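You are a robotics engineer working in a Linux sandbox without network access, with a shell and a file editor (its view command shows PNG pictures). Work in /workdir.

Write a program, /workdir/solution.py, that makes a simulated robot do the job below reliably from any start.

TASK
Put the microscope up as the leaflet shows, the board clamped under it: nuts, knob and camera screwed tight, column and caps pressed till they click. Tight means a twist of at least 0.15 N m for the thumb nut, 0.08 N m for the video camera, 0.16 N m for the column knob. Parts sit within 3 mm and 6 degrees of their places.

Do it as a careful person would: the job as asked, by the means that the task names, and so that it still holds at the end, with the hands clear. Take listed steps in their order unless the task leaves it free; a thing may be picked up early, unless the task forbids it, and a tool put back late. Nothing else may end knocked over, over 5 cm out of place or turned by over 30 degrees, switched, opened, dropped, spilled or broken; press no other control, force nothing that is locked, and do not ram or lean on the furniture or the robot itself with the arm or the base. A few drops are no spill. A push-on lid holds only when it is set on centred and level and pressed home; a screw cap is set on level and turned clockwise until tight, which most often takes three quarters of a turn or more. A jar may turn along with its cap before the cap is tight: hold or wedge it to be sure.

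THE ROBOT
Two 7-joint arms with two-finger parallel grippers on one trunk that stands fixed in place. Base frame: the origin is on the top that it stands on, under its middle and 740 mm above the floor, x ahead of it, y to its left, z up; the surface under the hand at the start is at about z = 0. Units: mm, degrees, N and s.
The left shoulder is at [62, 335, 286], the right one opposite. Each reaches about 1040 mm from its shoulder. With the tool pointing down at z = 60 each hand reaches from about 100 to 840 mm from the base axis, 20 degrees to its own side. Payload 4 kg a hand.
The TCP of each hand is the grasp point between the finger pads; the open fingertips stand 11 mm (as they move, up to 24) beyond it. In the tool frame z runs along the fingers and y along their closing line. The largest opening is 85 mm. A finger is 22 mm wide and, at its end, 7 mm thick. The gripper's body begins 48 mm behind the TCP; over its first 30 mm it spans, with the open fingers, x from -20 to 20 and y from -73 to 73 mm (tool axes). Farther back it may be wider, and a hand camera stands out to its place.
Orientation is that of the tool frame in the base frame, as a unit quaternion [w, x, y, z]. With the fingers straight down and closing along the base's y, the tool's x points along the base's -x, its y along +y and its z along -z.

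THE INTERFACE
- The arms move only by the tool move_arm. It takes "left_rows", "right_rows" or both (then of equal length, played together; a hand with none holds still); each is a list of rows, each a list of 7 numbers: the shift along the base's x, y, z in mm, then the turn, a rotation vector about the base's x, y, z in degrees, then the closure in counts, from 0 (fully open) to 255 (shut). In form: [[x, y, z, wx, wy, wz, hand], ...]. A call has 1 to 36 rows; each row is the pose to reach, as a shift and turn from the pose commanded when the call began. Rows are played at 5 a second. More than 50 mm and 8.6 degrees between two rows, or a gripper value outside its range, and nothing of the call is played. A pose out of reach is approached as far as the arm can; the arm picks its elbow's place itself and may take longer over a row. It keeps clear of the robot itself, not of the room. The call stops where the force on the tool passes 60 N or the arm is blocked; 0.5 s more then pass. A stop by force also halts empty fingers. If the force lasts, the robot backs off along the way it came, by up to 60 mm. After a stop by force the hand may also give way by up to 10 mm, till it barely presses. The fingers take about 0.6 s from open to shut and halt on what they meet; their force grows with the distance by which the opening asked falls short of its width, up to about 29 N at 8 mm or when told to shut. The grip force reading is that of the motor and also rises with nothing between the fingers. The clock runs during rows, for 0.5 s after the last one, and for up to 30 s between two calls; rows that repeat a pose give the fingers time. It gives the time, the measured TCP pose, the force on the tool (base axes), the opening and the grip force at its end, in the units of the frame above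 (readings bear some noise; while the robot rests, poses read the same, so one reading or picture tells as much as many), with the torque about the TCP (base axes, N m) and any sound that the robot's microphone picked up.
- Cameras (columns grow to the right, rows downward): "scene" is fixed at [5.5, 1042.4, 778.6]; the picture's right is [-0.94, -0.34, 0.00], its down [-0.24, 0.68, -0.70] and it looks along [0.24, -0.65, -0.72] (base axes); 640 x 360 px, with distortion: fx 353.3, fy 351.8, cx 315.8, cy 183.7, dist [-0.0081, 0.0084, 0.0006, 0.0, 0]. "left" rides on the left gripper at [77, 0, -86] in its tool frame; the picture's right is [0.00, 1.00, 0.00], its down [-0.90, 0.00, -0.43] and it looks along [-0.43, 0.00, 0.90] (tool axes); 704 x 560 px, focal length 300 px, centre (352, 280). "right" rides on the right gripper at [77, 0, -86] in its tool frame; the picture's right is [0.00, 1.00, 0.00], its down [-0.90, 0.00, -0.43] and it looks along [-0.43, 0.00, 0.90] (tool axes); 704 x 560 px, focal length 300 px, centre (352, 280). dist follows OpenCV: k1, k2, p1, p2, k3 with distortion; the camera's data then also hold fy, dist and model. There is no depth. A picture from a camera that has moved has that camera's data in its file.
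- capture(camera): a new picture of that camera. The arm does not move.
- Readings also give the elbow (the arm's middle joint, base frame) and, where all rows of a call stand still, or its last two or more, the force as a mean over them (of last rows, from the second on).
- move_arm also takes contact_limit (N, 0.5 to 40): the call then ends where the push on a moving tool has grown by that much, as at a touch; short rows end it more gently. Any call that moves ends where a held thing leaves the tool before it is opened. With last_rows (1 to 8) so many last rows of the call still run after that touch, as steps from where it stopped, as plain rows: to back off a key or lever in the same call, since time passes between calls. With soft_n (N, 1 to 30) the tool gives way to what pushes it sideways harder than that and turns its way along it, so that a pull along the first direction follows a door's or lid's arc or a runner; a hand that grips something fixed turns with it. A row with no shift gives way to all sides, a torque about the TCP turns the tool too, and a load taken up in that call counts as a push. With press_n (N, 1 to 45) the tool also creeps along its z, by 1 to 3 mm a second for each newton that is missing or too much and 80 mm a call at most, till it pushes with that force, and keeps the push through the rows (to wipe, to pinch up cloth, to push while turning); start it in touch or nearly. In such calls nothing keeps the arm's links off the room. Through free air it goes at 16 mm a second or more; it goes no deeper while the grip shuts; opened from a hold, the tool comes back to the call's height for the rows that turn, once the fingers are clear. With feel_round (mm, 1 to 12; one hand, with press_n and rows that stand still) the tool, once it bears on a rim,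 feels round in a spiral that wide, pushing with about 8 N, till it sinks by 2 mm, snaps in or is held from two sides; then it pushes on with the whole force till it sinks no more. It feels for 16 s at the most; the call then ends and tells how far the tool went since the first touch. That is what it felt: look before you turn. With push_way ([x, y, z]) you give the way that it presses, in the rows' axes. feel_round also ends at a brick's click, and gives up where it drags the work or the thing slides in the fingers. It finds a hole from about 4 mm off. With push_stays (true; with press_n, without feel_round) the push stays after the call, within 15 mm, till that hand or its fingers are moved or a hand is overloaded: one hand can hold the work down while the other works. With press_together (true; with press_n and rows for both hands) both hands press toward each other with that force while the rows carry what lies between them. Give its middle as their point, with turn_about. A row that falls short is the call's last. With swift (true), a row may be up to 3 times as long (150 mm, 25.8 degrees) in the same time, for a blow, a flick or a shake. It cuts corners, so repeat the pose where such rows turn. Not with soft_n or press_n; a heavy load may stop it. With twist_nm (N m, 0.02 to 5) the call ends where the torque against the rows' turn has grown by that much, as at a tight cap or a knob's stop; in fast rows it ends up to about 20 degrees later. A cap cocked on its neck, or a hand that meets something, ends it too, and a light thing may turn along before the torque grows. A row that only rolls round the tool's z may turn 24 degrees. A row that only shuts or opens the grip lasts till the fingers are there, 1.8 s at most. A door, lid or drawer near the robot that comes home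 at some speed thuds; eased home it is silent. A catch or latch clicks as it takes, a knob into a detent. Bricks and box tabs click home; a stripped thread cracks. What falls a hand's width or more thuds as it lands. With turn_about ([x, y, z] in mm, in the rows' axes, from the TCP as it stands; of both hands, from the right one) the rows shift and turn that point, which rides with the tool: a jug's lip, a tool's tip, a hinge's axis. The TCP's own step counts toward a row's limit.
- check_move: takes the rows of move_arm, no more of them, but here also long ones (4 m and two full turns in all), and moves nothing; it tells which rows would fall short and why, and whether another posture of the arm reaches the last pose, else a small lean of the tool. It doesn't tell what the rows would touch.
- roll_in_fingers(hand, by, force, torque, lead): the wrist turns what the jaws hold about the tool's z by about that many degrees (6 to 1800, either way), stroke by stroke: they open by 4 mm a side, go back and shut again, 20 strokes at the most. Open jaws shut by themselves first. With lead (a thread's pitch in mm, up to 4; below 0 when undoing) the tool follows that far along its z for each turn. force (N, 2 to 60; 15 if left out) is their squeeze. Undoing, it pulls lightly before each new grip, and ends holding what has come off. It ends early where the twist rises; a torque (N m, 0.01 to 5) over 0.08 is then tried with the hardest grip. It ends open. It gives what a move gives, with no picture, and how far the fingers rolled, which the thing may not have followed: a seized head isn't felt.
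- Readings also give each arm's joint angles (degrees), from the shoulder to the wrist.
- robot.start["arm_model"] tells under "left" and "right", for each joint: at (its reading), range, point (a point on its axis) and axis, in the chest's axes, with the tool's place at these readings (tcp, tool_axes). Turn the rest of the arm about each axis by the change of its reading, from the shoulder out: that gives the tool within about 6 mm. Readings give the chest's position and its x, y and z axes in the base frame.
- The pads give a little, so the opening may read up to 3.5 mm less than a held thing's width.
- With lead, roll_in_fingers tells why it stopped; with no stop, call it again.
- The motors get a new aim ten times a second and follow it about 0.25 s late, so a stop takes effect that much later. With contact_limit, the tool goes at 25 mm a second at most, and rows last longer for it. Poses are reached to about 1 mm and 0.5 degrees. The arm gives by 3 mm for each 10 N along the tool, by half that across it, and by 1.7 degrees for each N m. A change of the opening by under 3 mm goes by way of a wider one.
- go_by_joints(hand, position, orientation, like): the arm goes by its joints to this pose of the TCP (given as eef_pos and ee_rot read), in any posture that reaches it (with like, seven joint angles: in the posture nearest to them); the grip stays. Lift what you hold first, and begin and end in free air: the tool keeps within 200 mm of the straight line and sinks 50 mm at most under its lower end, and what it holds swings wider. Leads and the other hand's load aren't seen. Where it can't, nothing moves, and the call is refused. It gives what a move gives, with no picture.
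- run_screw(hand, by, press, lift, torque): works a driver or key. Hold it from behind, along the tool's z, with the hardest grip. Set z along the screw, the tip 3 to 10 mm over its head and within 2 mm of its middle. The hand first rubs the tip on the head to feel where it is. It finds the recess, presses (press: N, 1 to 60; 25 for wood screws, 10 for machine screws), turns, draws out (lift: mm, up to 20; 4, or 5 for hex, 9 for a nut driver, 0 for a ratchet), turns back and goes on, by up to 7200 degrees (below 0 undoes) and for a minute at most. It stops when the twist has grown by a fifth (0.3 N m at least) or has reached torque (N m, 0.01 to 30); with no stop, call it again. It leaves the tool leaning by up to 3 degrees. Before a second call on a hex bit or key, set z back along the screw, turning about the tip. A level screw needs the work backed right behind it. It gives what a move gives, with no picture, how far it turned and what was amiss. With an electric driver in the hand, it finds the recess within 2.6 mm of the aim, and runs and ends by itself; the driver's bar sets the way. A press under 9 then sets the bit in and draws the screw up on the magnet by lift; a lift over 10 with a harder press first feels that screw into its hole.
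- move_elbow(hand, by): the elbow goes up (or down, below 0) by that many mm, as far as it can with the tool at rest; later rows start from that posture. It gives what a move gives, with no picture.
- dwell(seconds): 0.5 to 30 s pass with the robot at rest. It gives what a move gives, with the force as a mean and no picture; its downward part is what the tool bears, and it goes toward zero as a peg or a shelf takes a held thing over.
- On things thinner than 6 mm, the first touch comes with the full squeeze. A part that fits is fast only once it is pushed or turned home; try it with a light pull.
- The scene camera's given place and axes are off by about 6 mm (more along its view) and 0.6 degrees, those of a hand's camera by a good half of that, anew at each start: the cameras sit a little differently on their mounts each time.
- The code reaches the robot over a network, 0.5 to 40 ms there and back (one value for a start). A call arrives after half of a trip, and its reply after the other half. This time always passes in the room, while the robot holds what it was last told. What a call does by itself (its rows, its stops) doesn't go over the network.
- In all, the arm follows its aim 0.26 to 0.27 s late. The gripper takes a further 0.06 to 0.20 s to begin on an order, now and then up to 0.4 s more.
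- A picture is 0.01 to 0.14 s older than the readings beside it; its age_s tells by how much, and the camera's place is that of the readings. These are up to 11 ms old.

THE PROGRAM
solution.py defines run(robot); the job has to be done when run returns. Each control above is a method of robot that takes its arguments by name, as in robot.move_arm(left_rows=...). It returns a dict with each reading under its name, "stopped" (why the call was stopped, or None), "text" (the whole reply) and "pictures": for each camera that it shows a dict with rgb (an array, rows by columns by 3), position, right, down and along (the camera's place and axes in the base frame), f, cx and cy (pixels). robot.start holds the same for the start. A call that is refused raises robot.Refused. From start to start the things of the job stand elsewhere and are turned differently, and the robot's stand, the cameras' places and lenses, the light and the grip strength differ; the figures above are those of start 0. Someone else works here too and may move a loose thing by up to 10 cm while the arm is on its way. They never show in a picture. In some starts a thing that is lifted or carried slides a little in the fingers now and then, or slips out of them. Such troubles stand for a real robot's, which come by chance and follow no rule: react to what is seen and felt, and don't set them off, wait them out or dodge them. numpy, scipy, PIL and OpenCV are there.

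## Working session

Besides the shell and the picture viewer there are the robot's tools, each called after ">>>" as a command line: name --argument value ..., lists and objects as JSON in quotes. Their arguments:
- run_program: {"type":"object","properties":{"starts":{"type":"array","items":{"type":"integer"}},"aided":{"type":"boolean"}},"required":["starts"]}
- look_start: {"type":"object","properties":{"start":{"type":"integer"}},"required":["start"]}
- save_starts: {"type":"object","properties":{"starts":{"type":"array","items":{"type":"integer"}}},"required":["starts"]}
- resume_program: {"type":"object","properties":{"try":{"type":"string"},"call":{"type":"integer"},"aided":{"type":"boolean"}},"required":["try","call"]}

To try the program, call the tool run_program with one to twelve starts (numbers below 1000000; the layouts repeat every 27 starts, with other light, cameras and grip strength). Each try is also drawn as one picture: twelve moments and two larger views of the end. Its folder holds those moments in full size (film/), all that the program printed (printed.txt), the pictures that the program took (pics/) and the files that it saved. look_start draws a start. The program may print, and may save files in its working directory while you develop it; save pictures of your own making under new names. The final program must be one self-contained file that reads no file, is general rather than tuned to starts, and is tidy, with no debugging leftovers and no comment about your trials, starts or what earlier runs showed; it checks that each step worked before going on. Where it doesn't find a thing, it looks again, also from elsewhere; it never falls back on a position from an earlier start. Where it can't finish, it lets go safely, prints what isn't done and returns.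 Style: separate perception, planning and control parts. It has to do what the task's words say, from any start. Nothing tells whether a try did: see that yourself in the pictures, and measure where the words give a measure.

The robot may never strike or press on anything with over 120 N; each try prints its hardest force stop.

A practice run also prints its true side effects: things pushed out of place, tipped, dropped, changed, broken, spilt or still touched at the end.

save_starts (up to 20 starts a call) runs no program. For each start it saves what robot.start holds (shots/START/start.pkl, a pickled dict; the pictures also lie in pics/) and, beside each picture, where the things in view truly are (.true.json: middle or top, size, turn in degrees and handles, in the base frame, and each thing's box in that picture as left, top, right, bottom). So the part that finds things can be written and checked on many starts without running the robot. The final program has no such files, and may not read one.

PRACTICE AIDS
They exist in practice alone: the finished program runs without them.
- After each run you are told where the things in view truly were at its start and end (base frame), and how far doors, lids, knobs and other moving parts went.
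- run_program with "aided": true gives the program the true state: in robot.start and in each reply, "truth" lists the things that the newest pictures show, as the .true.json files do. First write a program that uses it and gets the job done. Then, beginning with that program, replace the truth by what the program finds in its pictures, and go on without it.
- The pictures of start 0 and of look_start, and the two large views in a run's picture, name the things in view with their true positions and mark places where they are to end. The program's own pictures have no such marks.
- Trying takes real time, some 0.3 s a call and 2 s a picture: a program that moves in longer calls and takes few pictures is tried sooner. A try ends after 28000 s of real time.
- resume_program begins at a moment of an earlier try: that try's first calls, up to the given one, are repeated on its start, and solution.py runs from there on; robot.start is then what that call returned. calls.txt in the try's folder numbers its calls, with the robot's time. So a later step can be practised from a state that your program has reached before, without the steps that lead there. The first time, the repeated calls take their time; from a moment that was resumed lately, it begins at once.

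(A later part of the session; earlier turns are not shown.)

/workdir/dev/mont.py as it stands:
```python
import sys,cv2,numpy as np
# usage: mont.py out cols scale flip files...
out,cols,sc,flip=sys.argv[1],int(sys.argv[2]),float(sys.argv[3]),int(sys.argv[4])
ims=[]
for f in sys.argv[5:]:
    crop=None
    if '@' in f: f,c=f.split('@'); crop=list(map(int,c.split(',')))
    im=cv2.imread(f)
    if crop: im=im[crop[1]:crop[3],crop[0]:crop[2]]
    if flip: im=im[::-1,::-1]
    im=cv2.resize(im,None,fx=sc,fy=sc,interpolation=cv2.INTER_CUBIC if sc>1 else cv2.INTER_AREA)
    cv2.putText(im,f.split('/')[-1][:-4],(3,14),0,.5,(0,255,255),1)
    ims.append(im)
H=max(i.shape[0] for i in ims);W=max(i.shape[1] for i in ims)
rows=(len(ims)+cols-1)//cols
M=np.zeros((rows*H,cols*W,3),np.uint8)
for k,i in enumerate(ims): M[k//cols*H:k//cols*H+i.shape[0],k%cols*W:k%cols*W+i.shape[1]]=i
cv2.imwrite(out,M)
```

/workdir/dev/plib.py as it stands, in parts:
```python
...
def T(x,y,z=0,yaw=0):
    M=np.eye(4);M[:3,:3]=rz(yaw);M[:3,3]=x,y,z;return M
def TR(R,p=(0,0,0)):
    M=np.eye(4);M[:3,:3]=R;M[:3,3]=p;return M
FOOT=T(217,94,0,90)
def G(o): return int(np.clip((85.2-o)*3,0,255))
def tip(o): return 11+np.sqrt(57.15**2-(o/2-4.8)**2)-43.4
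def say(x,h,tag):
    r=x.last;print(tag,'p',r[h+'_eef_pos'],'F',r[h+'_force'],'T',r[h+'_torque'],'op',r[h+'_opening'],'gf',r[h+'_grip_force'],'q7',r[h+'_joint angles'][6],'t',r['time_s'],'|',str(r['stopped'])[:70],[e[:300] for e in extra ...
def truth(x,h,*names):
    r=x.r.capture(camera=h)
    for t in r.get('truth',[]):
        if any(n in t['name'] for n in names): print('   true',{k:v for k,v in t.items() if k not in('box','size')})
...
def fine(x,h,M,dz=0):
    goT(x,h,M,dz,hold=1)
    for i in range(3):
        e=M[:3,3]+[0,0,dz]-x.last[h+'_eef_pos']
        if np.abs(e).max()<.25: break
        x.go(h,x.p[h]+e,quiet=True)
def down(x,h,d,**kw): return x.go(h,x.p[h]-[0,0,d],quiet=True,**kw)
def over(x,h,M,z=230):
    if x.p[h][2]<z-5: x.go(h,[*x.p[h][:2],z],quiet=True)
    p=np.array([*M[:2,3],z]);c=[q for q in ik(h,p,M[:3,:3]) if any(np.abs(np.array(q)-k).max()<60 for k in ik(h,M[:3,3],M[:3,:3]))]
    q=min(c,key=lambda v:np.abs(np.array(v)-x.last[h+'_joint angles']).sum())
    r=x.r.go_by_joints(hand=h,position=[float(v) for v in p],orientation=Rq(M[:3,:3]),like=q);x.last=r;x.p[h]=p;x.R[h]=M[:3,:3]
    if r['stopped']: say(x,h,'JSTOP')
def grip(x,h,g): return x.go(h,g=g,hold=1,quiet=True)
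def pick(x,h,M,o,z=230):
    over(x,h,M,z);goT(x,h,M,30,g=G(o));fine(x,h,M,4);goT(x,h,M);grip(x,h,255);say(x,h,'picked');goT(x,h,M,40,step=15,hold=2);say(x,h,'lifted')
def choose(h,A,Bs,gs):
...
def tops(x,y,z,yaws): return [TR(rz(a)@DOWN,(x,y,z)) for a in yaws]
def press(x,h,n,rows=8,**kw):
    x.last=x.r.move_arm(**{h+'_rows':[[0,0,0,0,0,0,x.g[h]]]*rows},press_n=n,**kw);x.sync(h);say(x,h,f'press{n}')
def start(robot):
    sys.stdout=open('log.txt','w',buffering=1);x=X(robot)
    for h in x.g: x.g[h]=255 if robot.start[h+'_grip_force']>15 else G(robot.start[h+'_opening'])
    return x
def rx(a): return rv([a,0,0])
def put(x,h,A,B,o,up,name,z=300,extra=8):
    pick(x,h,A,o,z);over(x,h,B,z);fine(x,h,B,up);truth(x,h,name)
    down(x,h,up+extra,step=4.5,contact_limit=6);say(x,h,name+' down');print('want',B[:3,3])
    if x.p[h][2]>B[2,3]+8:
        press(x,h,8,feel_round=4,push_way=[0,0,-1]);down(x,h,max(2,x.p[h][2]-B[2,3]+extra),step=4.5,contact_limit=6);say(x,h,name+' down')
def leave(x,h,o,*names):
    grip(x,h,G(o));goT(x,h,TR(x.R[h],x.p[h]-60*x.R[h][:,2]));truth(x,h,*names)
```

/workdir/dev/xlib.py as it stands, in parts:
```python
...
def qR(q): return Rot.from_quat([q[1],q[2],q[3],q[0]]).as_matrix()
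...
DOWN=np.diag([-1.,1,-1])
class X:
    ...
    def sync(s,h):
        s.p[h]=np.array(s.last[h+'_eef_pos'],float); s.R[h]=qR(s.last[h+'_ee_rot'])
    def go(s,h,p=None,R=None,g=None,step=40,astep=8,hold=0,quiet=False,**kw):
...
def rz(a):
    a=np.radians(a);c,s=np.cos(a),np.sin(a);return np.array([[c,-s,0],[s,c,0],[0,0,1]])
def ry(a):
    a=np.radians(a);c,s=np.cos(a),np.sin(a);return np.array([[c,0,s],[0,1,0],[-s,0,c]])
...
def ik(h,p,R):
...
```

```bash
cd /workdir && cat $(ls -d runs/* | tail -1)/log.txt
```

```text
picked p [431.4, 374.1, 26.9] F [0.8, -0.5, 0.9] T [-0.14, 0.02, 0.1] op 24.2 gf 29.7 q7 -165.4 t 28.6 | None [] []
lifted p [430.7, 375.3, 67.0] F [0.0, 0.5, -2.0] T [0.04, 0.01, -0.01] op 24.2 gf 30.1 q7 -159.1 t 30.2 | None [] []
   true {'name': 'column spacer', 'centre': [319.0, 299.0, 12.0], 'yaw': 175.0, 'tilt': 0, 'foot_top_z': [0.0, 24.0]}
   true {'name': 'column spacer', 'centre': [131.0, 452.0, 12.0], 'yaw': -117.0, 'tilt': 0, 'foot_top_z': [0.0, 24.0]}
column down p [180.1, 94.7, 125.3] F [-0.4, -0.3, -1.2] T [0.0, -0.02, -0.02] op 24.2 gf 30.0 q7 -17.8 t 44.6 | None [] []
want [180.59312009  94.         132.59312009]
press5 p [180.3, 94.5, 116.7] F [-0.2, -0.2, -1.8] T [-0.01, 0.01, -0.01] op 24.2 gf 29.6 q7 -17.3 t 46.4 | None [] []
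press10 p [180.7, 94.3, 98.4] F [0.6, -0.2, -1.8] T [-0.01, -0.04, -0.02] op 24.2 gf 29.9 q7 -16.2 t 48.1 | None [] []
press15 p [181.0, 94.1, 82.4] F [1.5, 0.3, 13.6] T [0.15, 0.05, 0.01] op 24.2 gf 29.5 q7 -15.3 t 49.9 | None ['heard: snap'] ['heard']
   true {'name': 'column spacer', 'centre': [319.0, 299.0, 12.0], 'yaw': 175.0, 'tilt': 0, 'foot_top_z': [0.0, 24.0]}
   true {'name': 'column spacer', 'centre': [131.0, 452.0, 12.0], 'yaw': -117.0, 'tilt': 0, 'foot_top_z': [0.0, 24.0]}
   true {'name': 'microscope foot', 'centre': [217.0, 94.0, 20.0], 'yaw': 90.0, 'tilt': 0, 'foot_top_z': [0.0, 40.0]}
   true {'name': 'column spacer', 'centre': [319.0, 299.0, 12.0], 'yaw': 175.0, 'tilt': 0, 'foot_top_z': [0.0, 24.0]}
   true {'name': 'column spacer', 'centre': [131.0, 452.0, 12.0], 'yaw': -117.0, 'tilt': 0, 'foot_top_z': [0.0, 24.0]}
[[-7.0000e-02 -1.0000e+00  5.0000e-02  3.1814e+02]
 [-8.2000e-01  9.0000e-02  5.7000e-01  2.8867e+02]
 [-5.7000e-01 -0.0000e+00 -8.2000e-01  2.8090e+01]
 [ 0.0000e+00  0.0000e+00  0.0000e+00  1.0000e+00]] [[  0.82  -0.    -0.57 171.87]
 [ -0.    -1.     0.    94.  ]
 [ -0.57  -0.    -0.82  72.09]
 [  0.     0.     0.     1.  ]]
picked p [317.0, 289.0, 27.7] F [-0.2, -0.4, -0.6] T [0.01, 0.01, 0.0] op 36.3 gf 30.3 q7 11.8 t 66.9 | None [] []
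lifted p [316.4, 289.6, 68.8] F [-0.2, -0.5, 0.1] T [-0.02, -0.01, 0.01] op 36.3 gf 29.6 q7 18.1 t 68.5 | None [] []
   true {'name': 'column spacer', 'centre': [162.0, 93.0, 195.0], 'yaw': -89.0, 'tilt': 0, 'foot_top_z': [183.0, 207.0]}
   true {'name': 'column spacer', 'centre': [131.0, 452.0, 12.0], 'yaw': -117.0, 'tilt': 0, 'foot_top_z': [0.0, 24.0]}
spacer down p [171.4, 93.7, 71.6] F [-0.6, -0.2, 2.1] T [0.06, 0.0, 0.0] op 36.0 gf 29.1 q7 -18.6 t 85.7 | stopped in row 32 (left hand): the force on the tool changed by as muc [] []
want [171.86820968  94.          72.09326398]
   true {'name': 'microscope foot', 'centre': [217.0, 94.0, 20.0], 'yaw': 90.0, 'tilt': 0, 'foot_top_z': [0.0, 40.0]}
   true {'name': 'column spacer', 'centre': [162.0, 94.0, 56.0], 'yaw': -89.0, 'tilt': 0, 'foot_top_z': [44.0, 68.0]}
   true {'name': 'column spacer', 'centre': [131.0, 452.0, 12.0], 'yaw': -117.0, 'tilt': 0, 'foot_top_z': [0.0, 24.0]}
```

```bash
cd /workdir && ls runs/009_start7 runs/009_start7/pics runs/009_start7/film; python dev/mont.py view/a.png 3 0.8 0 $(ls runs/009_start7/pics/*left.png | tail -5) runs/009_start7/pics/000_scene.png
```

```text
runs/009_start7:
calls.txt
film
film.png
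log.txt
pics
printed.txt
solution.py

runs/009_start7/film:
00_0s.png
01_7s.png
02_27s.png
03_32s.png
04_38s.png
05_45s.png
06_59s.png
07_64s.png
08_70s.png
09_76s.png
10_96s.png
11_96s.png

runs/009_start7/pics:
000_left.json
000_left.png
000_right.json
000_right.png
000_scene.json
000_scene.png
023_left.json
023_left.png
030_left.json
030_left.png
033_left.json
033_left.png
054_left.json
054_left.png
059_left.json
059_left.png
```

View /workdir/view/a.png

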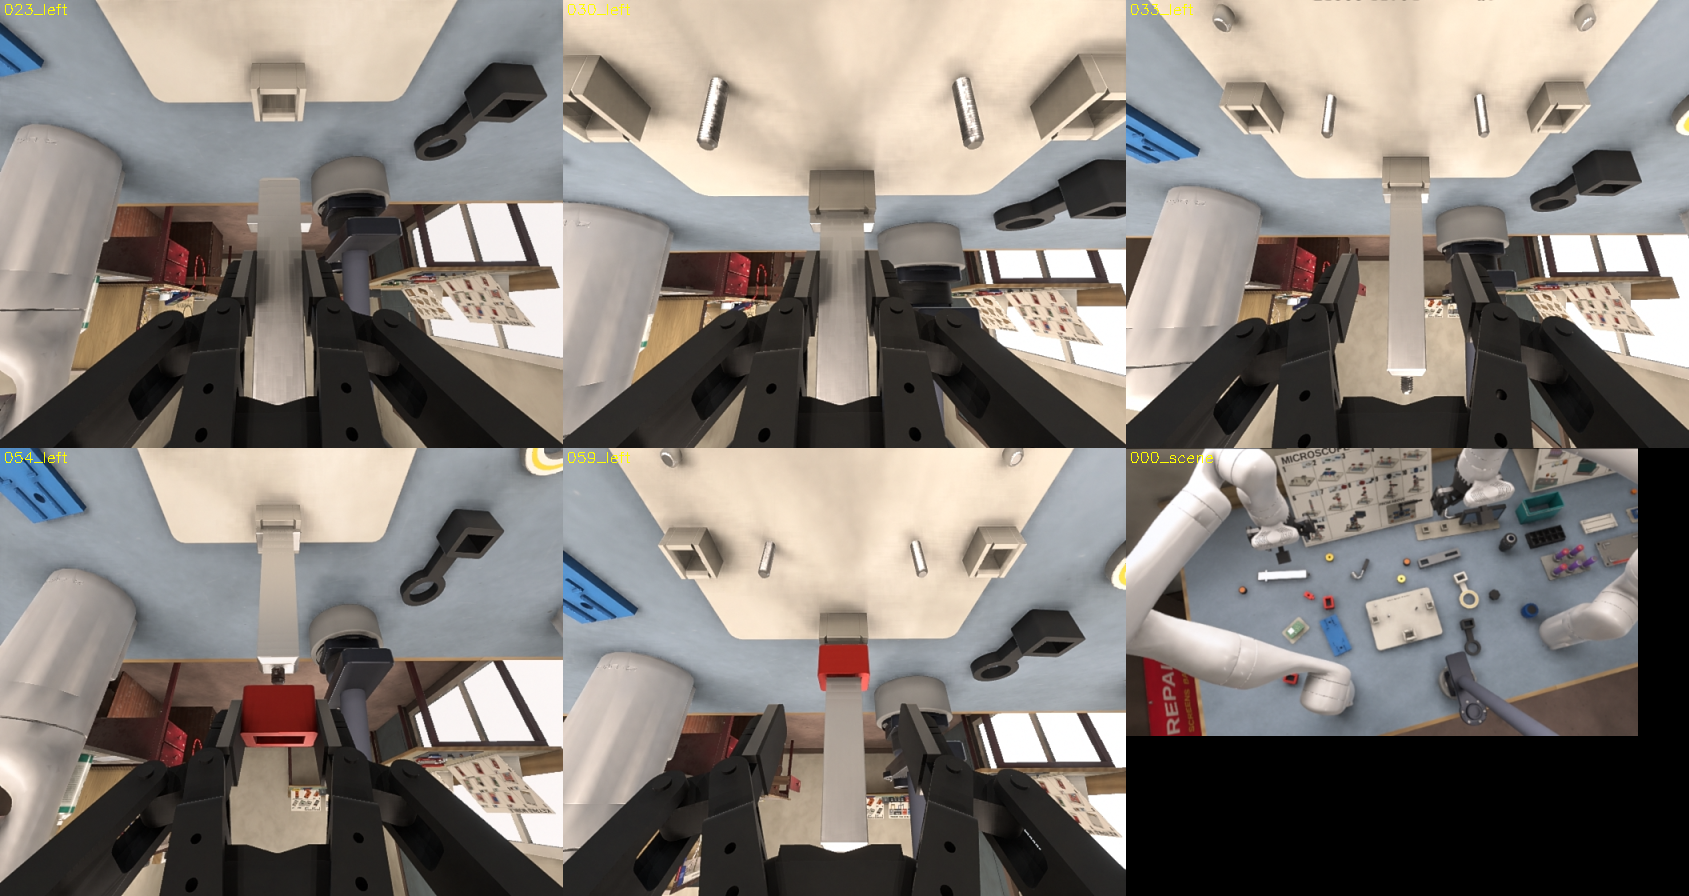

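```bash
cd /workdir && python -c "
import cv2;print(cv2.imread('runs/009_start7/film/00_0s.png').shape)"; head -22 runs/009_start7/calls.txt | cut -c1-200; python dev/mont.py view/a.png 2 0.9 0 runs/009_start7/film/0[0-3]*.png
```

```text
(400, 640, 3)
1 6.8 s go_by_joints
2 7.5 s move_arm
3 21.2 s go_by_joints
4 23.3 s move_arm
5 24.3 s move_arm
6 25.0 s move_arm
7 25.8 s move_arm
8 26.5 s move_arm
9 27.3 s move_arm
10 28.6 s move_arm
11 30.2 s move_arm
12 31.9 s move_arm
13 38.3 s go_by_joints
14 39.8 s move_arm
15 40.5 s move_arm
16 41.3 s move_arm
17 42.0 s move_arm
18 42.1 s capture
19 44.6 s move_arm
20 46.4 s move_arm
21 48.1 s move_arm
22 49.9 s move_arm
```

View /workdir/view/a.png

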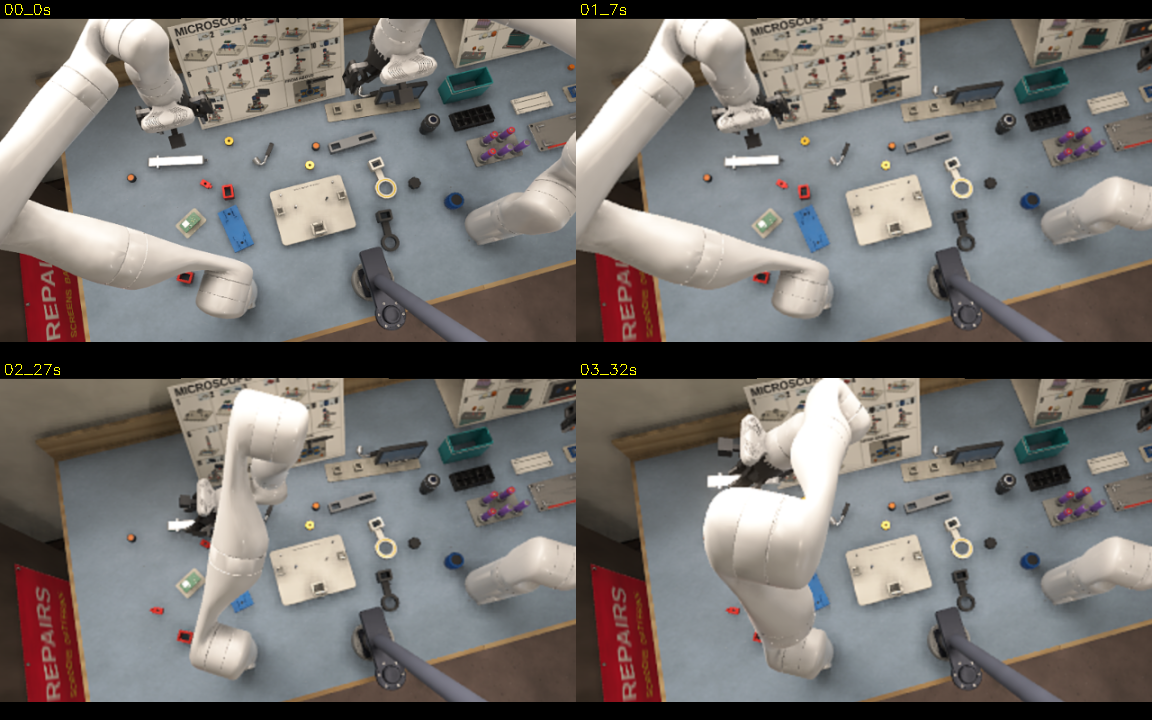

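```bash
cd /workdir
cat dev/xlib.py dev/plib.py > solution.py; cat >> solution.py <<'EOF'
def plan():
    h='right';P=[]
    P.append(('ring',78,114,*choose(h,T(249.7,-111.3,0,-84)@T(0,42.5),[FOOT@T(0,55,68)],[TR(rx(a)@rz(b)@DOWN,(0,-70,4.5))@T(0,0,-tip(58)) for a in(-10,10) for b in(90,-90)])))
    P.append(('lens arm',70,90,*choose(h,T(110.7,-80.2,0,-94.1)@T(0,39.5),[FOOT@T(0,55,92)],[TR(rx(a)@rz(b)@DOWN,(0,0,20))@T(0,0,6-tip(36)) for a,b in((-35,90),(-35,-90)) if (rx(a)@rz(b)@DOWN)[2,0]<0])))
    P.append(('bracket',55,60,*choose(h,T(372,-64,0,-87.3)@T(-49,0),[FOOT@T(0,55,122)],tops(55,0,tip(28)+4,(0,180)))))
    P.append(('knob',55,16,*choose(h,T(215.6,-188.7),[FOOT@T(0,55,170,a) for a in range(0,360,30)],tops(0,0,tip(31)+8,range(0,360,30)))))
    P.append(('zoom',65,40,*choose(h,T(358,-274),[FOOT@T(0,-15,76,a) for a in range(0,360,30)],tops(0,0,tip(40)+42,(0,180)))))
    P.append(('camera',65,14,*choose('left',T(141,-271.5),[FOOT@T(0,-15,148,a) for a in range(0,360,30)],tops(0,0,tip(40)+14,(30,)))))
    return P
EOF
cat > /tmp/t.py <<'EOF'
exec(open('/workdir/solution.py').read())
np.set_printoptions(precision=2,suppress=True)
for p in plan(): print(p[0],p[3][:3,[0,2,3]].T.ravel(),p[4][:3,[0,2,3]].T.ravel(),np.round(ik('right',p[3][:3,3],p[3][:3,:3])),np.round(ik('right',p[4][:3,3],p[4][:3,:3])))
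EOF
python /tmp/t.py
```

```text
Traceback (most recent call last):
  File "/tmp/t.py", line 3, in <module>
    for p in plan(): print(p[0],p[3][:3,[0,2,3]].T.ravel(),p[4][:3,[0,2,3]].T.ravel(),np.round(ik('right',p[3][:3,3],p[3][:3,:3])),np.round(ik('right',p[4][:3,3],p[4][:3,:3])))
             ~~~~^^
  File "<string>", line 153, in plan
  File "<string>", line 132, in choose
TypeError: 'NoneType' object is not subscriptable
```

```bash
cd /workdir && cat dev/xlib.py dev/plib.py > solution.py; cat >> solution.py <<'EOF'
def tilts(x,y,z,o,yaws,ts): return [TR(rz(a)@ry(t)@DOWN,(x,y,z))@T(0,0,-tip(o)) for a in yaws for t in ts]
def plan():
    h='right'
    yield ('lens arm',70,114,*choose(h,T(110.7,-80.2,0,-94.1)@T(0,39.5),[FOOT@T(0,55,68)],tilts(0,0,12,36,(90,-90),(-35,35))))
    yield ('knob',55,16,*choose(h,T(215.6,-188.7),[FOOT@T(0,55,170,a) for a in range(0,360,30)],tilts(0,0,9,31,(45,),(8,))))
    yield ('zoom',65,40,*choose(h,T(358,-274),[FOOT@T(0,-15,52,a) for a in range(0,360,30)],tops(0,0,tip(40)+42,(0,180))))
    yield ('camera',65,14,*choose(h,T(141,-271.5),[T(358,-274,0,a) for a in range(0,360,30)],tilts(0,0,20,40,(35,),(32,))))
EOF
python /tmp/t.py
```

```text
lens arm [  0.82  -0.06  -0.57  -0.57   0.04  -0.82 163.37 -83.98  31.01] [ -0.82  -0.    -0.57   0.57   0.    -0.82 148.69  94.    99.01] [[ 40.  44.   0. 123. -34.  46. -13.]
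 [ 40.  44.   0. 123. 146. -46. 167.]] [[ 102.   38.    0.  108.   46.   52.   43.]
 [ 102.   38.    0.  108. -134.  -52. -137.]]Traceback (most recent call last):
  File "/tmp/t.py", line 3, in <module>
    for p in plan(): print(p[0],p[3][:3,[0,2,3]].T.ravel(),p[4][:3,[0,2,3]].T.ravel(),np.round(ik('right',p[3][:3,3],p[3][:3,:3])),np.round(ik('right',p[4][:3,3],p[4][:3,:3])))
             ~~~~^^
  File "<string>", line 152, in plan
  File "<string>", line 132, in choose
TypeError: 'NoneType' object is not subscriptable
```

```bash
cd /workdir && cat dev/xlib.py dev/plib.py > solution.py; cat >> solution.py <<'EOF'
def tilts(x,y,z,o,yaws,ts): return [TR(rz(a)@ry(t)@DOWN,(x,y,z))@T(0,0,-tip(o)) for a in yaws for t in ts]
def plan():
    h='right'
    yield ('lens arm',70,114,*choose(h,T(110.7,-80.2,0,-94.1)@T(0,39.5),[FOOT@T(0,55,68)],tilts(0,-32,4,18,(90,-90),(-12,12))))
    yield ('knob',55,16,*choose(h,T(215.6,-188.7),[FOOT@T(0,55,170,a) for a in (-60,)],tilts(0,0,9,31,(225,),(-8,))))
    yield ('zoom',65,40,*choose(h,T(358,-274),[FOOT@T(0,-15,52,a) for a in (-90,)],tops(0,0,tip(40)+50,(180,))))
    yield ('camera',65,14,*choose(h,T(141,-271.5),[FOOT@T(0,-15,124,-125)],tilts(0,0,20,40,(215,),(-30,))))
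def run(robot):
    x=start(robot);h='right';P=list(plan())
    n,o,up,A,B=P[0];pick(x,h,A,50,150);over(x,h,A,260);over(x,h,B,260);fine(x,h,B,up);truth(x,h,n)
    down(x,h,up+4,step=4.5,contact_limit=6);say(x,h,n);print(B[:3,3]);leave(x,h,50,n);over(x,h,B,280)
    n,o,up,A,B=P[2];put(x,h,A,B,o,up,n,280);press(x,h,10);leave(x,h,o,n);over(x,h,B,280)
    n,o,up,A,B=P[3];pick(x,h,A,o,200);over(x,h,B,260);fine(x,h,B,up);down(x,h,up+4,step=2,contact_limit=4);say(x,h,n);print(B[:3,3]);leave(x,h,o,n,'zoom')
    M=FOOT@T(0,-15,124+22+tip(40),90)@TR(DOWN);over(x,h,M,240);fine(x,h,M)
    for k in range(3):
        x.last=robot.roll_in_fingers(hand=h,by=700,lead=.8,torque=.12);x.sync(h);say(x,h,'roll');truth(x,h,'camera','zoom')
        if x.last['stopped']: break
    leave(x,h,o,n,'zoom');over(x,h,M,280)
    n,o,up,A,B=P[1];pick(x,h,A,o,200);over(x,h,A,260);over(x,h,B,260);fine(x,h,B,up);down(x,h,up+8,step=2,contact_limit=4);say(x,h,n);print(B[:3,3]);leave(x,h,o,n)
    M=FOOT@T(0,55,170+12+tip(31),90)@TR(DOWN);over(x,h,M,260);fine(x,h,M)
    for k in range(4):
        x.last=robot.roll_in_fingers(hand=h,by=700,lead=1.25,torque=.2);x.sync(h);say(x,h,'roll');truth(x,h,'knob')
        if x.last['stopped']: break
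    leave(x,h,o,n)
EOF
python /tmp/t.py
```

```text
lens arm [ -0.98   0.07  -0.21   0.21  -0.01  -0.98 113.08 -80.37  28.06] [  0.98  -0.    -0.21  -0.21   0.    -0.98 199.11  94.    96.06] [[  93.   32.    0.  142.   59.   14.   25.]
 [  93.   32.    0.  142. -121.  -14. -155.]] [[ 64.  37.   0.  99. -14.  50. -55.]
 [ 64.  37.   0.  99. 166. -50. 125.]]
knob [   0.7     0.7    -0.14   -0.1    -0.1    -0.99  217.94 -186.36   32.51] [  0.26   0.96  -0.14  -0.04  -0.13  -0.99 162.86  97.19 202.51] [[ 43.  30.   0. 142.   1.  16.   1.]] [[76. 29.  0. 89. -0. 70. -1.]]
zoom [   1.     -0.      0.      0.      0.     -1.    358.   -274.     72.69] [  1.    -0.     0.     0.     0.    -1.   232.    94.   124.69] [[ 11.  24.   0. 131.  -0.  24. -11.]] [[ 68.  32.   0. 100.  -0.  48. -68.]]
camera [   0.71    0.5    -0.5    -0.41   -0.29   -0.87  150.29 -264.99   39.65] [  0.87  -0.    -0.5   -0.5    0.    -0.87 243.35  94.   163.65] [[ 35.  37.   0. 141.  -0.  32.  -0.]] [[ 51.  41.   0.  81. -24.  78. -42.]
 [ 51.  41.   0.  81. 156. -78. 138.]]
```

>>> resume_program --try "009_start7" --call 49 --aided true

```text
start 7: the program ran to its end; ended at 414 s after 112 calls; force stops 0; side effects: none; picture: runs/010_start7/film.png
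truly, at the start (base frame, mm): microscope foot middle [217.0, 94.0, 20.0], turned 90.0 degrees; stage plate middle [220.0, 302.0, 6.0], turned 11.0 degrees; logic board middle [265.0, 413.0, 15.0], turned -60.0 degrees; board clamp middle [357.0, 351.0, 5.0], turned 46.0 degrees; column spacer middle [319.0, 299.0, 12.0], turned 175.0 degrees; column spacer middle [131.0, 452.0, 12.0], turned -117.0 degrees; ring light middle [250.0, -111.0, 12.0], turned -84.0 degrees; lens arm middle [111.0, -80.0, 15.0], turned -94.0 degrees; zoom lens middle [358.0, -274.0, 38.0], turned -115.0 degrees; screen bracket middle [372.0, -64.0, 10.0], turned -87.0 degrees; small screen middle [458.0, -220.0, 55.0], turned -95.0 degrees; side lamp middle [403.0, 183.0, 9.0], turned -125.0 degrees; side lamp middle [512.0, -159.0, 8.0], turned -179.0 degrees; thumb nut middle [337.0, 67.0, 7.0], turned 46.0 degrees; dimmer cap middle [426.0, 544.0, 8.0], turned -76.0 degrees; thumb nut middle [462.0, 264.0, 7.0], turned 73.0 degrees
truly, at the end (base frame, mm): microscope foot middle [218.0, 93.0, 20.0], turned 89.0 degrees; stage plate middle [220.0, 303.0, 6.0], turned 11.0 degrees; logic board middle [265.0, 413.0, 15.0], turned -60.0 degrees; board clamp middle [357.0, 351.0, 5.0], turned 46.0 degrees; column spacer middle [163.0, 94.0, 56.0], turned -91.0 degrees; board clamp middle [216.0, 513.0, 5.0], turned -112.0 degrees; column spacer middle [131.0, 452.0, 12.0], turned -117.0 degrees; ring light middle [250.0, -111.0, 12.0], turned -84.0 degrees; lens arm middle [203.0, 94.0, 82.0], turned 89.0 degrees; zoom lens middle [233.0, 93.0, 87.0], turned -138.0 degrees; screen bracket middle [372.0, -64.0, 10.0], turned -87.0 degrees; small screen middle [458.0, -220.0, 55.0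], turned -95.0 degrees; side lamp middle [403.0, 183.0, 9.0], turned -125.0 degrees; side lamp middle [512.0, -159.0, 8.0], turned -179.0 degrees; thumb nut middle [337.0, 67.0, 7.0], turned 46.0 degrees; dimmer cap middle [426.0, 544.0, 8.0], turned -76.0 degrees
```

```bash
cd /workdir && cat $(ls -d runs/* | tail -1)/log.txt
```

```text
picked p [112.6, -81.4, 27.5] F [-0.7, 0.0, 0.1] T [0.0, -0.01, -0.02] op 18.0 gf 30.3 q7 48.1 t 108.3 | None [] []
lifted p [112.5, -82.2, 67.9] F [0.5, 0.0, -0.5] T [0.0, 0.04, 0.01] op 18.0 gf 29.6 q7 53.5 t 109.9 | None [] []
   true {'name': 'lens arm', 'centre': [201.0, 94.0, 197.0], 'yaw': 90.0, 'tilt': 0, 'foot_top_z': [182.0, 212.0]}
lens arm p [200.0, 93.9, 95.6] F [0.1, 0.0, 0.1] T [-0.02, 0.02, -0.02] op 18.0 gf 29.6 q7 -55.6 t 129.7 | stopped in row 27 (right hand): the force on the tool changed by as mu [] []
[199.11368375  94.          96.05799053]
   true {'name': 'lens arm', 'centre': [201.0, 94.0, 83.0], 'yaw': 90.0, 'tilt': 1, 'foot_top_z': [67.0, 99.0]}
picked p [357.6, -275.0, 72.8] F [-1.1, 0.1, -0.2] T [-0.01, 0.03, -0.01] op 40.2 gf 29.9 q7 -10.4 t 144.3 | None [] []
lifted p [356.4, -274.9, 112.1] F [-0.2, -0.9, -1.8] T [0.0, 0.0, 0.02] op 40.2 gf 29.7 q7 -10.4 t 145.8 | None [] []
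   true {'name': 'zoom lens', 'centre': [231.0, 94.0, 129.0], 'yaw': -115.0, 'tilt': 0, 'foot_top_z': [91.0, 167.0]}
zoom down p [231.8, 94.1, 122.0] F [2.3, 0.0, -1.5] T [0.01, -0.01, -0.03] op 40.2 gf 29.5 q7 -68.5 t 157.6 | stopped in row 11 (right hand): the force on the tool changed by as mu [] []
want [232.          94.         124.69158284]
press10 p [232.0, 94.6, 121.5] F [1.0, -3.9, 10.6] T [-0.17, 0.07, 0.04] op 40.2 gf 29.8 q7 -68.4 t 159.7 | None [] []
   true {'name': 'zoom lens', 'centre': [232.0, 94.0, 87.0], 'yaw': -116.0, 'tilt': 1, 'foot_top_z': [48.0, 125.0]}
picked p [150.7, -265.4, 39.3] F [0.5, -0.6, 0.2] T [0.05, -0.02, 0.03] op 41.3 gf 29.8 q7 -0.6 t 175.2 | None [] []
lifted p [149.3, -265.0, 79.5] F [0.8, 0.0, -0.4] T [0.01, 0.02, -0.02] op 41.3 gf 30.1 q7 -0.8 t 176.7 | None [] []
camera p [243.2, 93.9, 163.6] F [-0.2, -0.1, -0.1] T [0.0, 0.06, -0.01] op 41.3 gf 29.7 q7 -42.6 t 187.3 | stopped in row 9 (right hand): the force on the tool changed by as muc [] []
[243.34579142  94.         163.65148719]
   true {'name': 'zoom lens', 'centre': [232.0, 94.0, 87.0], 'yaw': -67.0, 'tilt': 1, 'foot_top_z': [48.0, 125.0]}
roll p [231.2, 94.4, 167.3] F [0.5, -1.1, 0.5] T [0.01, 0.02, 0.01] op 61.8 gf 0.1 q7 -51.5 t 256.9 | None ['fingers rolled: 700.0', 'strokes: 6'] ['fingers rolled', 'strokes']
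   true {'name': 'zoom lens', 'centre': [232.0, 94.0, 87.0], 'yaw': -49.0, 'tilt': 1, 'foot_top_z': [48.0, 125.0]}
roll p [230.9, 93.7, 165.4] F [0.2, 0.2, 1.0] T [0.01, 0.0, 0.0] op 62.1 gf 0.1 q7 -34.9 t 316.9 | None ['fingers rolled: 700.0', 'strokes: 6'] ['fingers rolled', 'strokes']
   true {'name': 'zoom lens', 'centre': [232.0, 96.0, 87.0], 'yaw': 138.0, 'tilt': 1, 'foot_top_z': [48.0, 125.0]}
roll p [231.9, 95.4, 164.6] F [0.3, 0.3, 0.3] T [-0.02, 0.0, 0.01] op 62.5 gf 0.2 q7 -172.7 t 367.0 | None ['fingers rolled: 700.0', 'strokes: 5'] ['fingers rolled', 'strokes']
   true {'name': 'zoom lens', 'centre': [233.0, 93.0, 93.0], 'yaw': 55.0, 'tilt': 5, 'foot_top_z': [53.0, 134.0]}
   true {'name': 'zoom lens', 'centre': [232.0, 98.0, 91.0], 'yaw': 24.0, 'tilt': 3, 'foot_top_z': [51.0, 130.0]}
picked p [217.6, -186.3, 32.6] F [0.3, -0.2, -0.7] T [-0.02, -0.03, -0.03] op 31.7 gf 28.8 q7 1.8 t 387.6 | None [] []
lifted p [217.1, -186.9, 72.6] F [0.2, -0.6, -0.4] T [-0.02, -0.04, 0.0] op 31.7 gf 30.1 q7 1.9 t 389.1 | None [] []
knob p [162.6, 96.3, 208.3] F [-0.3, -0.6, 0.3] T [0.02, 0.01, 0.01] op 31.0 gf 28.5 q7 -2.2 t 399.3 | stopped in row 8 (right hand): the force on the tool changed by as muc [] []
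[162.85510868  97.19130905 202.50837215]
roll p [162.4, 93.8, 206.1] F [0.1, 0.1, -0.1] T [-0.02, 0.0, -0.02] op 0.0 gf 24.5 q7 -76.5 t 412.0 | the jaws are shut, and hold nothing ['fingers rolled: 0.0', 'strokes: 0'] ['fingers rolled', 'strokes']
```

```bash
cd /workdir && python dev/mont.py view/a.png 4 0.68 0 $(ls runs/010_start7/pics/*right.png | tail -12)
```

```text
(no output)
```

View /workdir/view/a.png

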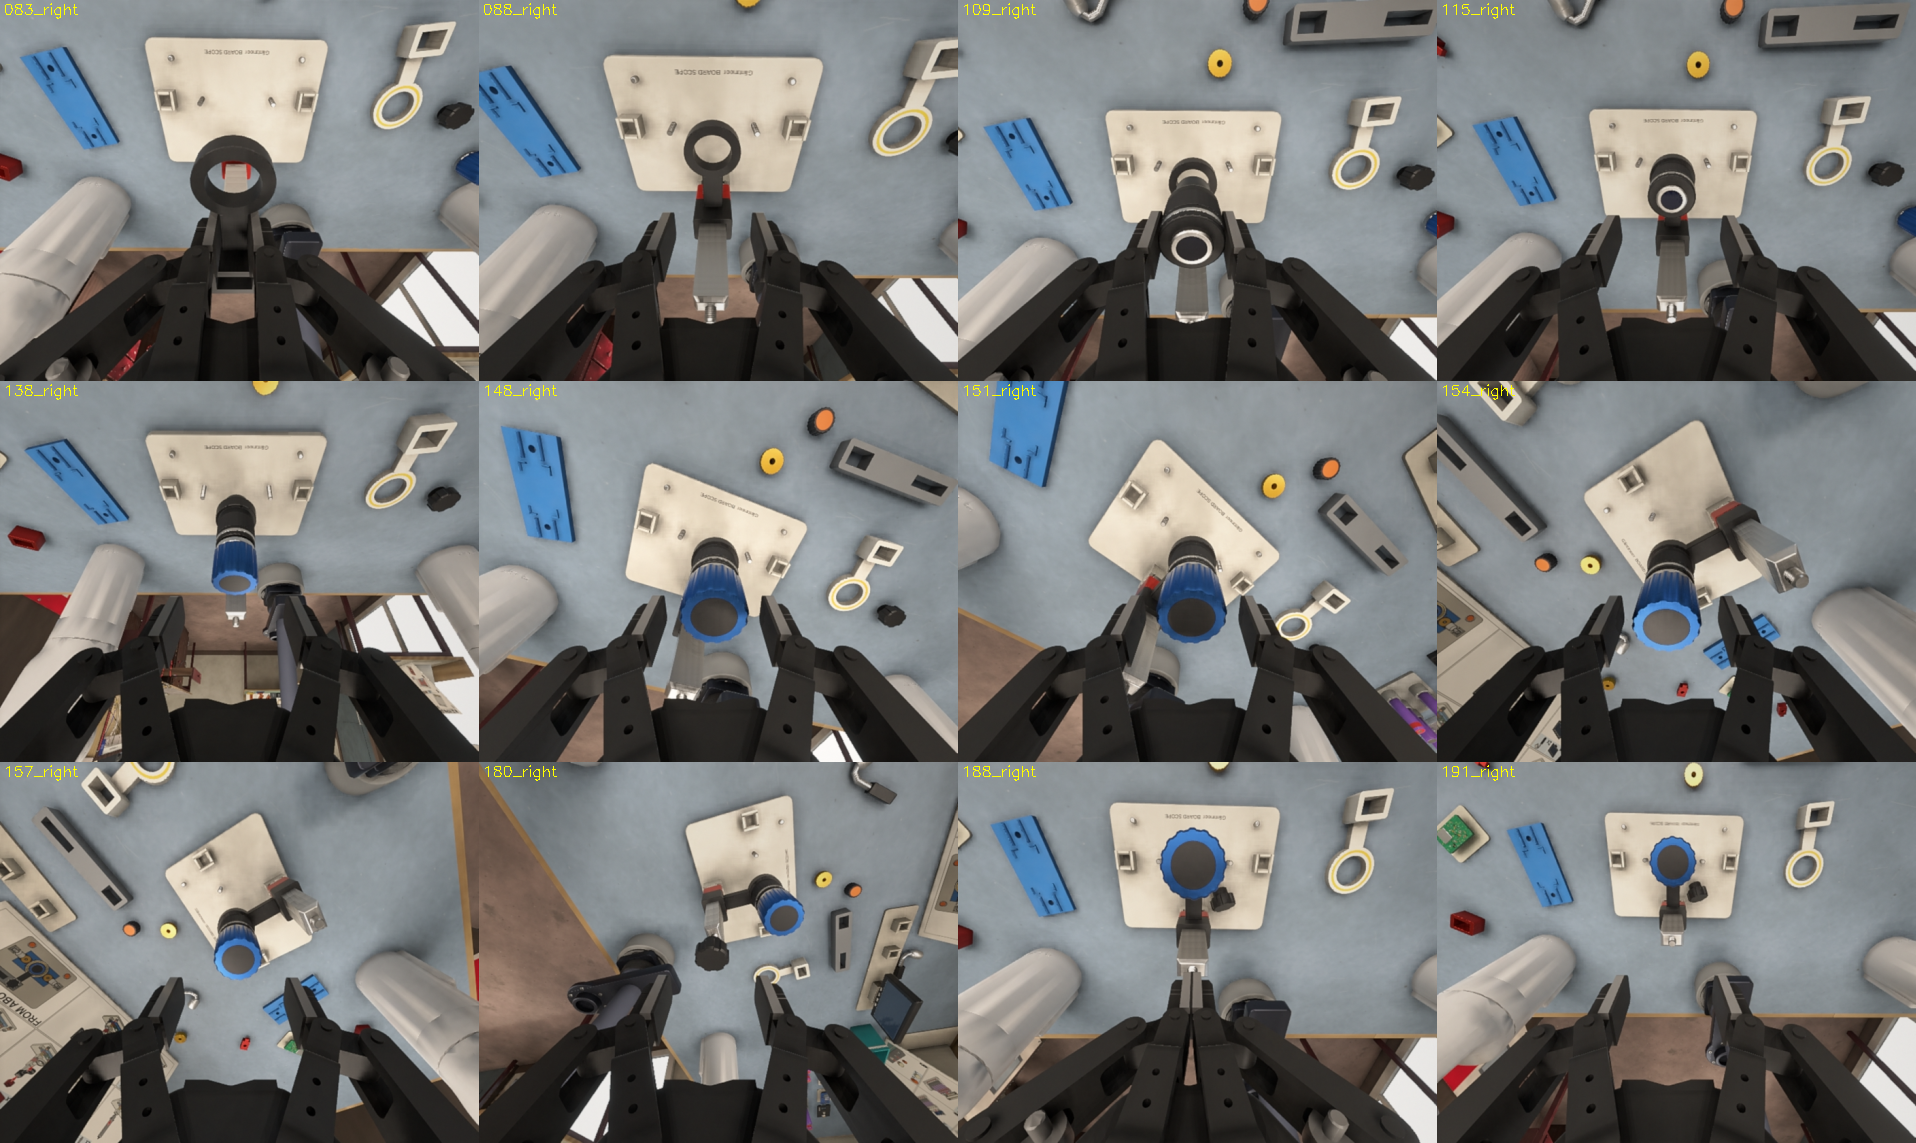

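```bash
cd /workdir && grep -n roll_in runs/010_start7/calls.txt | head -2; cat dev/xlib.py dev/plib.py > solution.py; cat >> solution.py <<'EOF'
def stroke(x,h,a,step,**kw):
    n=int(np.ceil(abs(a)/step));x.last=x.r.move_arm(**{h+'_rows':[[0,0,0,0,0,a*k/n,x.g[h]] for k in range(1,n+1)]},**kw)
    R=qR(x.last[h+'_ee_rot']);y=np.degrees(np.arctan2(R[1,0],R[0,0]));x.sync(h);return y
def run(robot):
    x=start(robot);h='right';x.g[h]=G(52);stroke(x,h,170,23.9);say(x,h,'back');truth(x,h,'zoom')
    for k in range(9):
        grip(x,h,255);y=stroke(x,h,-200,23.9,press_n=(8,8,15,15,15,15,25,25,35)[k],twist_nm=.3);say(x,h,'stroke %.0f'%y)
        grip(x,h,G(52));stroke(x,h,(170-y)%360,23.9);say(x,h,'back');truth(x,h,'zoom')
EOF
```

```text
121:121 256.9 s roll_in_fingers
123:123 316.9 s roll_in_fingers
```

>>> resume_program --try "010_start7" --call 120 --aided true

```text
start 7: the program ran to its end; ended at 328 s after 47 calls; force stops 0; side effects: scope lens is still touched; scope camera is still touched; picture: runs/011_start7/film.png
truly, at the start (base frame, mm): microscope foot middle [217.0, 94.0, 20.0], turned 90.0 degrees; stage plate middle [220.0, 302.0, 6.0], turned 11.0 degrees; logic board middle [265.0, 413.0, 15.0], turned -60.0 degrees; board clamp middle [357.0, 351.0, 5.0], turned 46.0 degrees; column spacer middle [319.0, 299.0, 12.0], turned 175.0 degrees; column spacer middle [131.0, 452.0, 12.0], turned -117.0 degrees; ring light middle [250.0, -111.0, 12.0], turned -84.0 degrees; lens arm middle [111.0, -80.0, 15.0], turned -94.0 degrees; zoom lens middle [358.0, -274.0, 38.0], turned -115.0 degrees; screen bracket middle [372.0, -64.0, 10.0], turned -87.0 degrees; small screen middle [458.0, -220.0, 55.0], turned -95.0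 degrees; side lamp middle [403.0, 183.0, 9.0], turned -125.0 degrees; side lamp middle [512.0, -159.0, 8.0], turned -179.0 degrees; thumb nut middle [337.0, 67.0, 7.0], turned 46.0 degrees; dimmer cap middle [426.0, 544.0, 8.0], turned -76.0 degrees; thumb nut middle [462.0, 264.0, 7.0], turned 73.0 degrees
truly, at the end (base frame, mm): microscope foot middle [214.0, 94.0, 20.0], turned 90.0 degrees; stage plate middle [220.0, 303.0, 6.0], turned 11.0 degrees; logic board middle [265.0, 413.0, 15.0], turned -60.0 degrees; board clamp middle [357.0, 351.0, 5.0], turned 46.0 degrees; column spacer middle [159.0, 94.0, 56.0], turned -90.0 degrees; board clamp middle [216.0, 513.0, 5.0], turned -112.0 degrees; column spacer middle [131.0, 452.0, 12.0], turned -117.0 degrees; ring light middle [250.0, -111.0, 12.0], turned -84.0 degrees; lens arm middle [199.0, 94.0, 82.0], turned 90.0 degrees; zoom lens middle [230.0, 94.0, 87.0], turned 72.0 degrees; screen bracket middle [372.0, -64.0, 10.0], turned -87.0 degrees; small screen middle [458.0, -220.0, 55.0], turned -95.0 degrees; side lamp middle [403.0, 183.0, 9.0], turned -125.0 degrees; side lamp middle [512.0, -159.0, 8.0], turned -179.0 degrees; dimmer cap middle [426.0, 544.0, 8.0], turned -76.0 degrees; thumb nut middle [462.0, 264.0, 7.0], turned 73.0 degrees
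```

```bash
cd /workdir && cat $(ls -d runs/* | tail -1)/log.txt | sed "s/'name': 'zoom lens', //"
```

```text
back p [233.8, 93.4, 167.9] F [-0.1, 0.5, 0.3] T [0.01, 0.0, -0.02] op 52.4 gf 0.0 q7 53.1 t 199.8 | None [] []
   true {'centre': [232.0, 94.0, 87.0], 'yaw': -116.0, 'tilt': 1, 'foot_top_z': [48.0, 125.0]}
stroke -30 p [232.8, 94.3, 167.5] F [-1.3, -0.5, 7.3] T [-0.29, 0.2, 0.03] op 41.9 gf 29.9 q7 -113.3 t 206.9 | None [] []
back p [233.1, 93.0, 163.1] F [0.0, 0.5, -0.5] T [-0.03, 0.01, 0.0] op 51.9 gf 0.1 q7 46.7 t 212.0 | None [] []
   true {'centre': [232.0, 95.0, 87.0], 'yaw': -115.0, 'tilt': 1, 'foot_top_z': [48.0, 125.0]}
stroke -30 p [233.8, 93.7, 162.6] F [-0.5, -1.7, 7.4] T [-0.32, 0.19, 0.03] op 41.9 gf 29.5 q7 -123.0 t 219.2 | None [] []
back p [232.7, 93.9, 158.9] F [0.1, 0.1, -0.5] T [-0.01, -0.02, -0.01] op 51.7 gf 0.0 q7 47.4 t 224.4 | None [] []
   true {'centre': [232.0, 94.0, 87.0], 'yaw': -109.0, 'tilt': 1, 'foot_top_z': [48.0, 125.0]}
stroke -30 p [233.0, 94.5, 157.6] F [0.1, -1.3, 13.1] T [-0.31, 0.07, -0.01] op 41.8 gf 29.7 q7 -122.1 t 232.1 | None [] []
back p [232.2, 93.9, 150.6] F [0.6, -0.3, 0.0] T [0.02, 0.0, 0.01] op 51.4 gf 0.1 q7 46.4 t 237.5 | None [] []
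   true {'centre': [232.0, 95.0, 87.0], 'yaw': -110.0, 'tilt': 1, 'foot_top_z': [48.0, 125.0]}
stroke -30 p [233.2, 94.5, 149.2] F [1.3, -3.9, 15.1] T [-0.29, 0.17, 0.02] op 41.5 gf 30.0 q7 -123.8 t 245.0 | None [] []
back p [232.2, 93.9, 142.0] F [-0.6, -1.0, 0.2] T [0.0, 0.02, 0.0] op 51.8 gf 0.1 q7 45.4 t 250.2 | None [] []
   true {'centre': [232.0, 94.0, 87.0], 'yaw': -110.0, 'tilt': 1, 'foot_top_z': [48.0, 125.0]}
stroke -30 p [233.8, 93.8, 140.9] F [-1.2, -4.1, 15.7] T [-0.34, 0.17, 0.0] op 41.0 gf 29.9 q7 -126.0 t 257.2 | None [] []
back p [232.7, 94.0, 133.9] F [-0.5, 0.3, 1.7] T [-0.04, 0.04, 0.01] op 51.9 gf 0.0 q7 47.8 t 262.6 | None [] []
   true {'centre': [232.0, 94.0, 87.0], 'yaw': -111.0, 'tilt': 1, 'foot_top_z': [48.0, 125.0]}
stroke -30 p [233.8, 94.2, 132.6] F [1.7, -2.3, 14.6] T [-0.36, 0.09, 0.13] op 40.5 gf 29.6 q7 -121.8 t 273.8 | None [] []
back p [232.8, 93.6, 125.5] F [0.2, -0.5, -0.1] T [-0.03, 0.01, 0.0] op 51.4 gf 0.0 q7 44.6 t 279.0 | None [] []
   true {'centre': [232.0, 94.0, 87.0], 'yaw': 120.0, 'tilt': 1, 'foot_top_z': [48.0, 125.0]}
stroke -30 p [234.5, 93.7, 125.2] F [2.8, -5.1, 25.0] T [-0.5, 0.34, 0.23] op 42.8 gf 28.4 q7 -128.5 t 288.9 | None [] []
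back p [232.5, 94.2, 116.8] F [-1.0, -0.6, 6.8] T [0.03, -0.03, -0.07] op 53.3 gf 3.2 q7 45.9 t 294.6 | None [] []
   true {'centre': [230.0, 94.0, 87.0], 'yaw': 62.0, 'tilt': 1, 'foot_top_z': [48.0, 125.0]}
stroke -29 p [230.8, 94.1, 116.5] F [-2.8, -3.9, 23.9] T [-0.63, 0.25, 0.2] op 53.3 gf 23.8 q7 -124.2 t 306.2 | None [] []
back p [232.1, 95.2, 114.3] F [-0.2, -1.1, 16.5] T [0.21, 0.03, 0.0] op 56.4 gf 9.7 q7 46.9 t 312.1 | None [] []
   true {'centre': [230.0, 95.0, 87.0], 'yaw': -108.0, 'tilt': 1, 'foot_top_z': [48.0, 125.0]}
stroke -13 p [231.7, 93.6, 113.8] F [-1.3, -0.4, 2.9] T [-0.1, -0.01, -0.04] op 56.9 gf 23.8 q7 -107.3 t 323.7 | stopped in row 9 (right hand): the torque grew by the amount asked; th [] []
back p [232.6, 94.7, 115.0] F [-0.5, 0.6, 4.9] T [0.13, -0.06, -0.06] op 55.6 gf 9.7 q7 47.5 t 328.1 | None [] []
   true {'centre': [230.0, 94.0, 87.0], 'yaw': 72.0, 'tilt': 2, 'foot_top_z': [48.0, 126.0]}
```

```bash
cd /workdir && cat >> dev/plib.py <<'EOF'
def yawof(R): return np.degrees(np.arctan2(R[1,0],R[0,0]))
def stroke(x,h,a,step=23.9,d=(0,0,0),**kw):
    n=int(np.ceil(abs(a)/step));x.last=x.r.move_arm(**{h+'_rows':[[*[float(v)*k/n for v in d],0,0,a*k/n,x.g[h]] for k in range(1,n+1)]},**kw)
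    x.sync(h);return yawof(x.R[h])
def screw(x,h,p,o,ps,tw,name,y0=170,n=14):
    tot=0;tw=list(tw);slow=23.9
    for k in range(n):
        grip(x,h,G(o));x.sync(h);x.go(h,p,quiet=True);a=(y0-yawof(x.R[h])+10)%360-10
        if a>150: stroke(x,h,a,25,swift=True);say(x,h,'back')
        y=yawof(x.R[h]);grip(x,h,255);press(x,h,ps,4)
        y1=stroke(x,h,-260 if slow>20 else -100,slow,press_n=ps,twist_nm=tw[0]);tot+=(y-y1+5)%360-5;say(x,h,'stroke tw %.2f tot %.0f'%(tw[0],tot))
        if x.last['stopped']:
            slow=4;tw.pop(0);x.last=x.r.dwell(seconds=1);say(x,h,'dwell');truth(x,h,name)
            if not tw: break
    grip(x,h,G(o));x.sync(h);x.go(h,np.array(p)+[0,0,60],quiet=True);truth(x,h,name)
EOF
cat dev/xlib.py dev/plib.py > solution.py; cat >> solution.py <<'EOF'
def run(robot):
    x=start(robot);h='right'
    screw(x,h,x.p[h].copy(),52,25,(.08,.1,.13,.16,.2),'zoom')
    A=T(215.6,-188.7)@TR(rz(225)@ry(-8)@DOWN,(0,0,9))@T(0,0,-tip(31));B=FOOT@T(0,55,170,-60)@np.linalg.inv(T(215.6,-188.7))@A
    over(x,h,B,280);pick(x,h,A,55,200);over(x,h,A,260);over(x,h,B,260);fine(x,h,B,12);down(x,h,20,step=2,contact_limit=4);say(x,h,'knob');print(B[:3,3])
    press(x,h,8,feel_round=3,push_way=[0,0,-1])
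    for k in range(2):
        x.last=robot.move_arm(right_rows=[[0,0,0,0,0,-6*i,255] for i in range(1,8)],press_n=6,push_way=[0,0,-1],twist_nm=.2,turn_about=[float(v) for v in np.array([162,94,180])-x.p[h]]);x.sync(h);say(x,h,'turn')
    leave(x,h,55,'foot')
    M=FOOT@T(0,55,170+14+tip(31),90)@TR(DOWN);over(x,h,M,260);fine(x,h,M)
    screw(x,h,x.p[h].copy(),44,4,(.1,.2,.3,.45,.6,.9),'foot',n=16)
EOF
```

```text
(no output)
```

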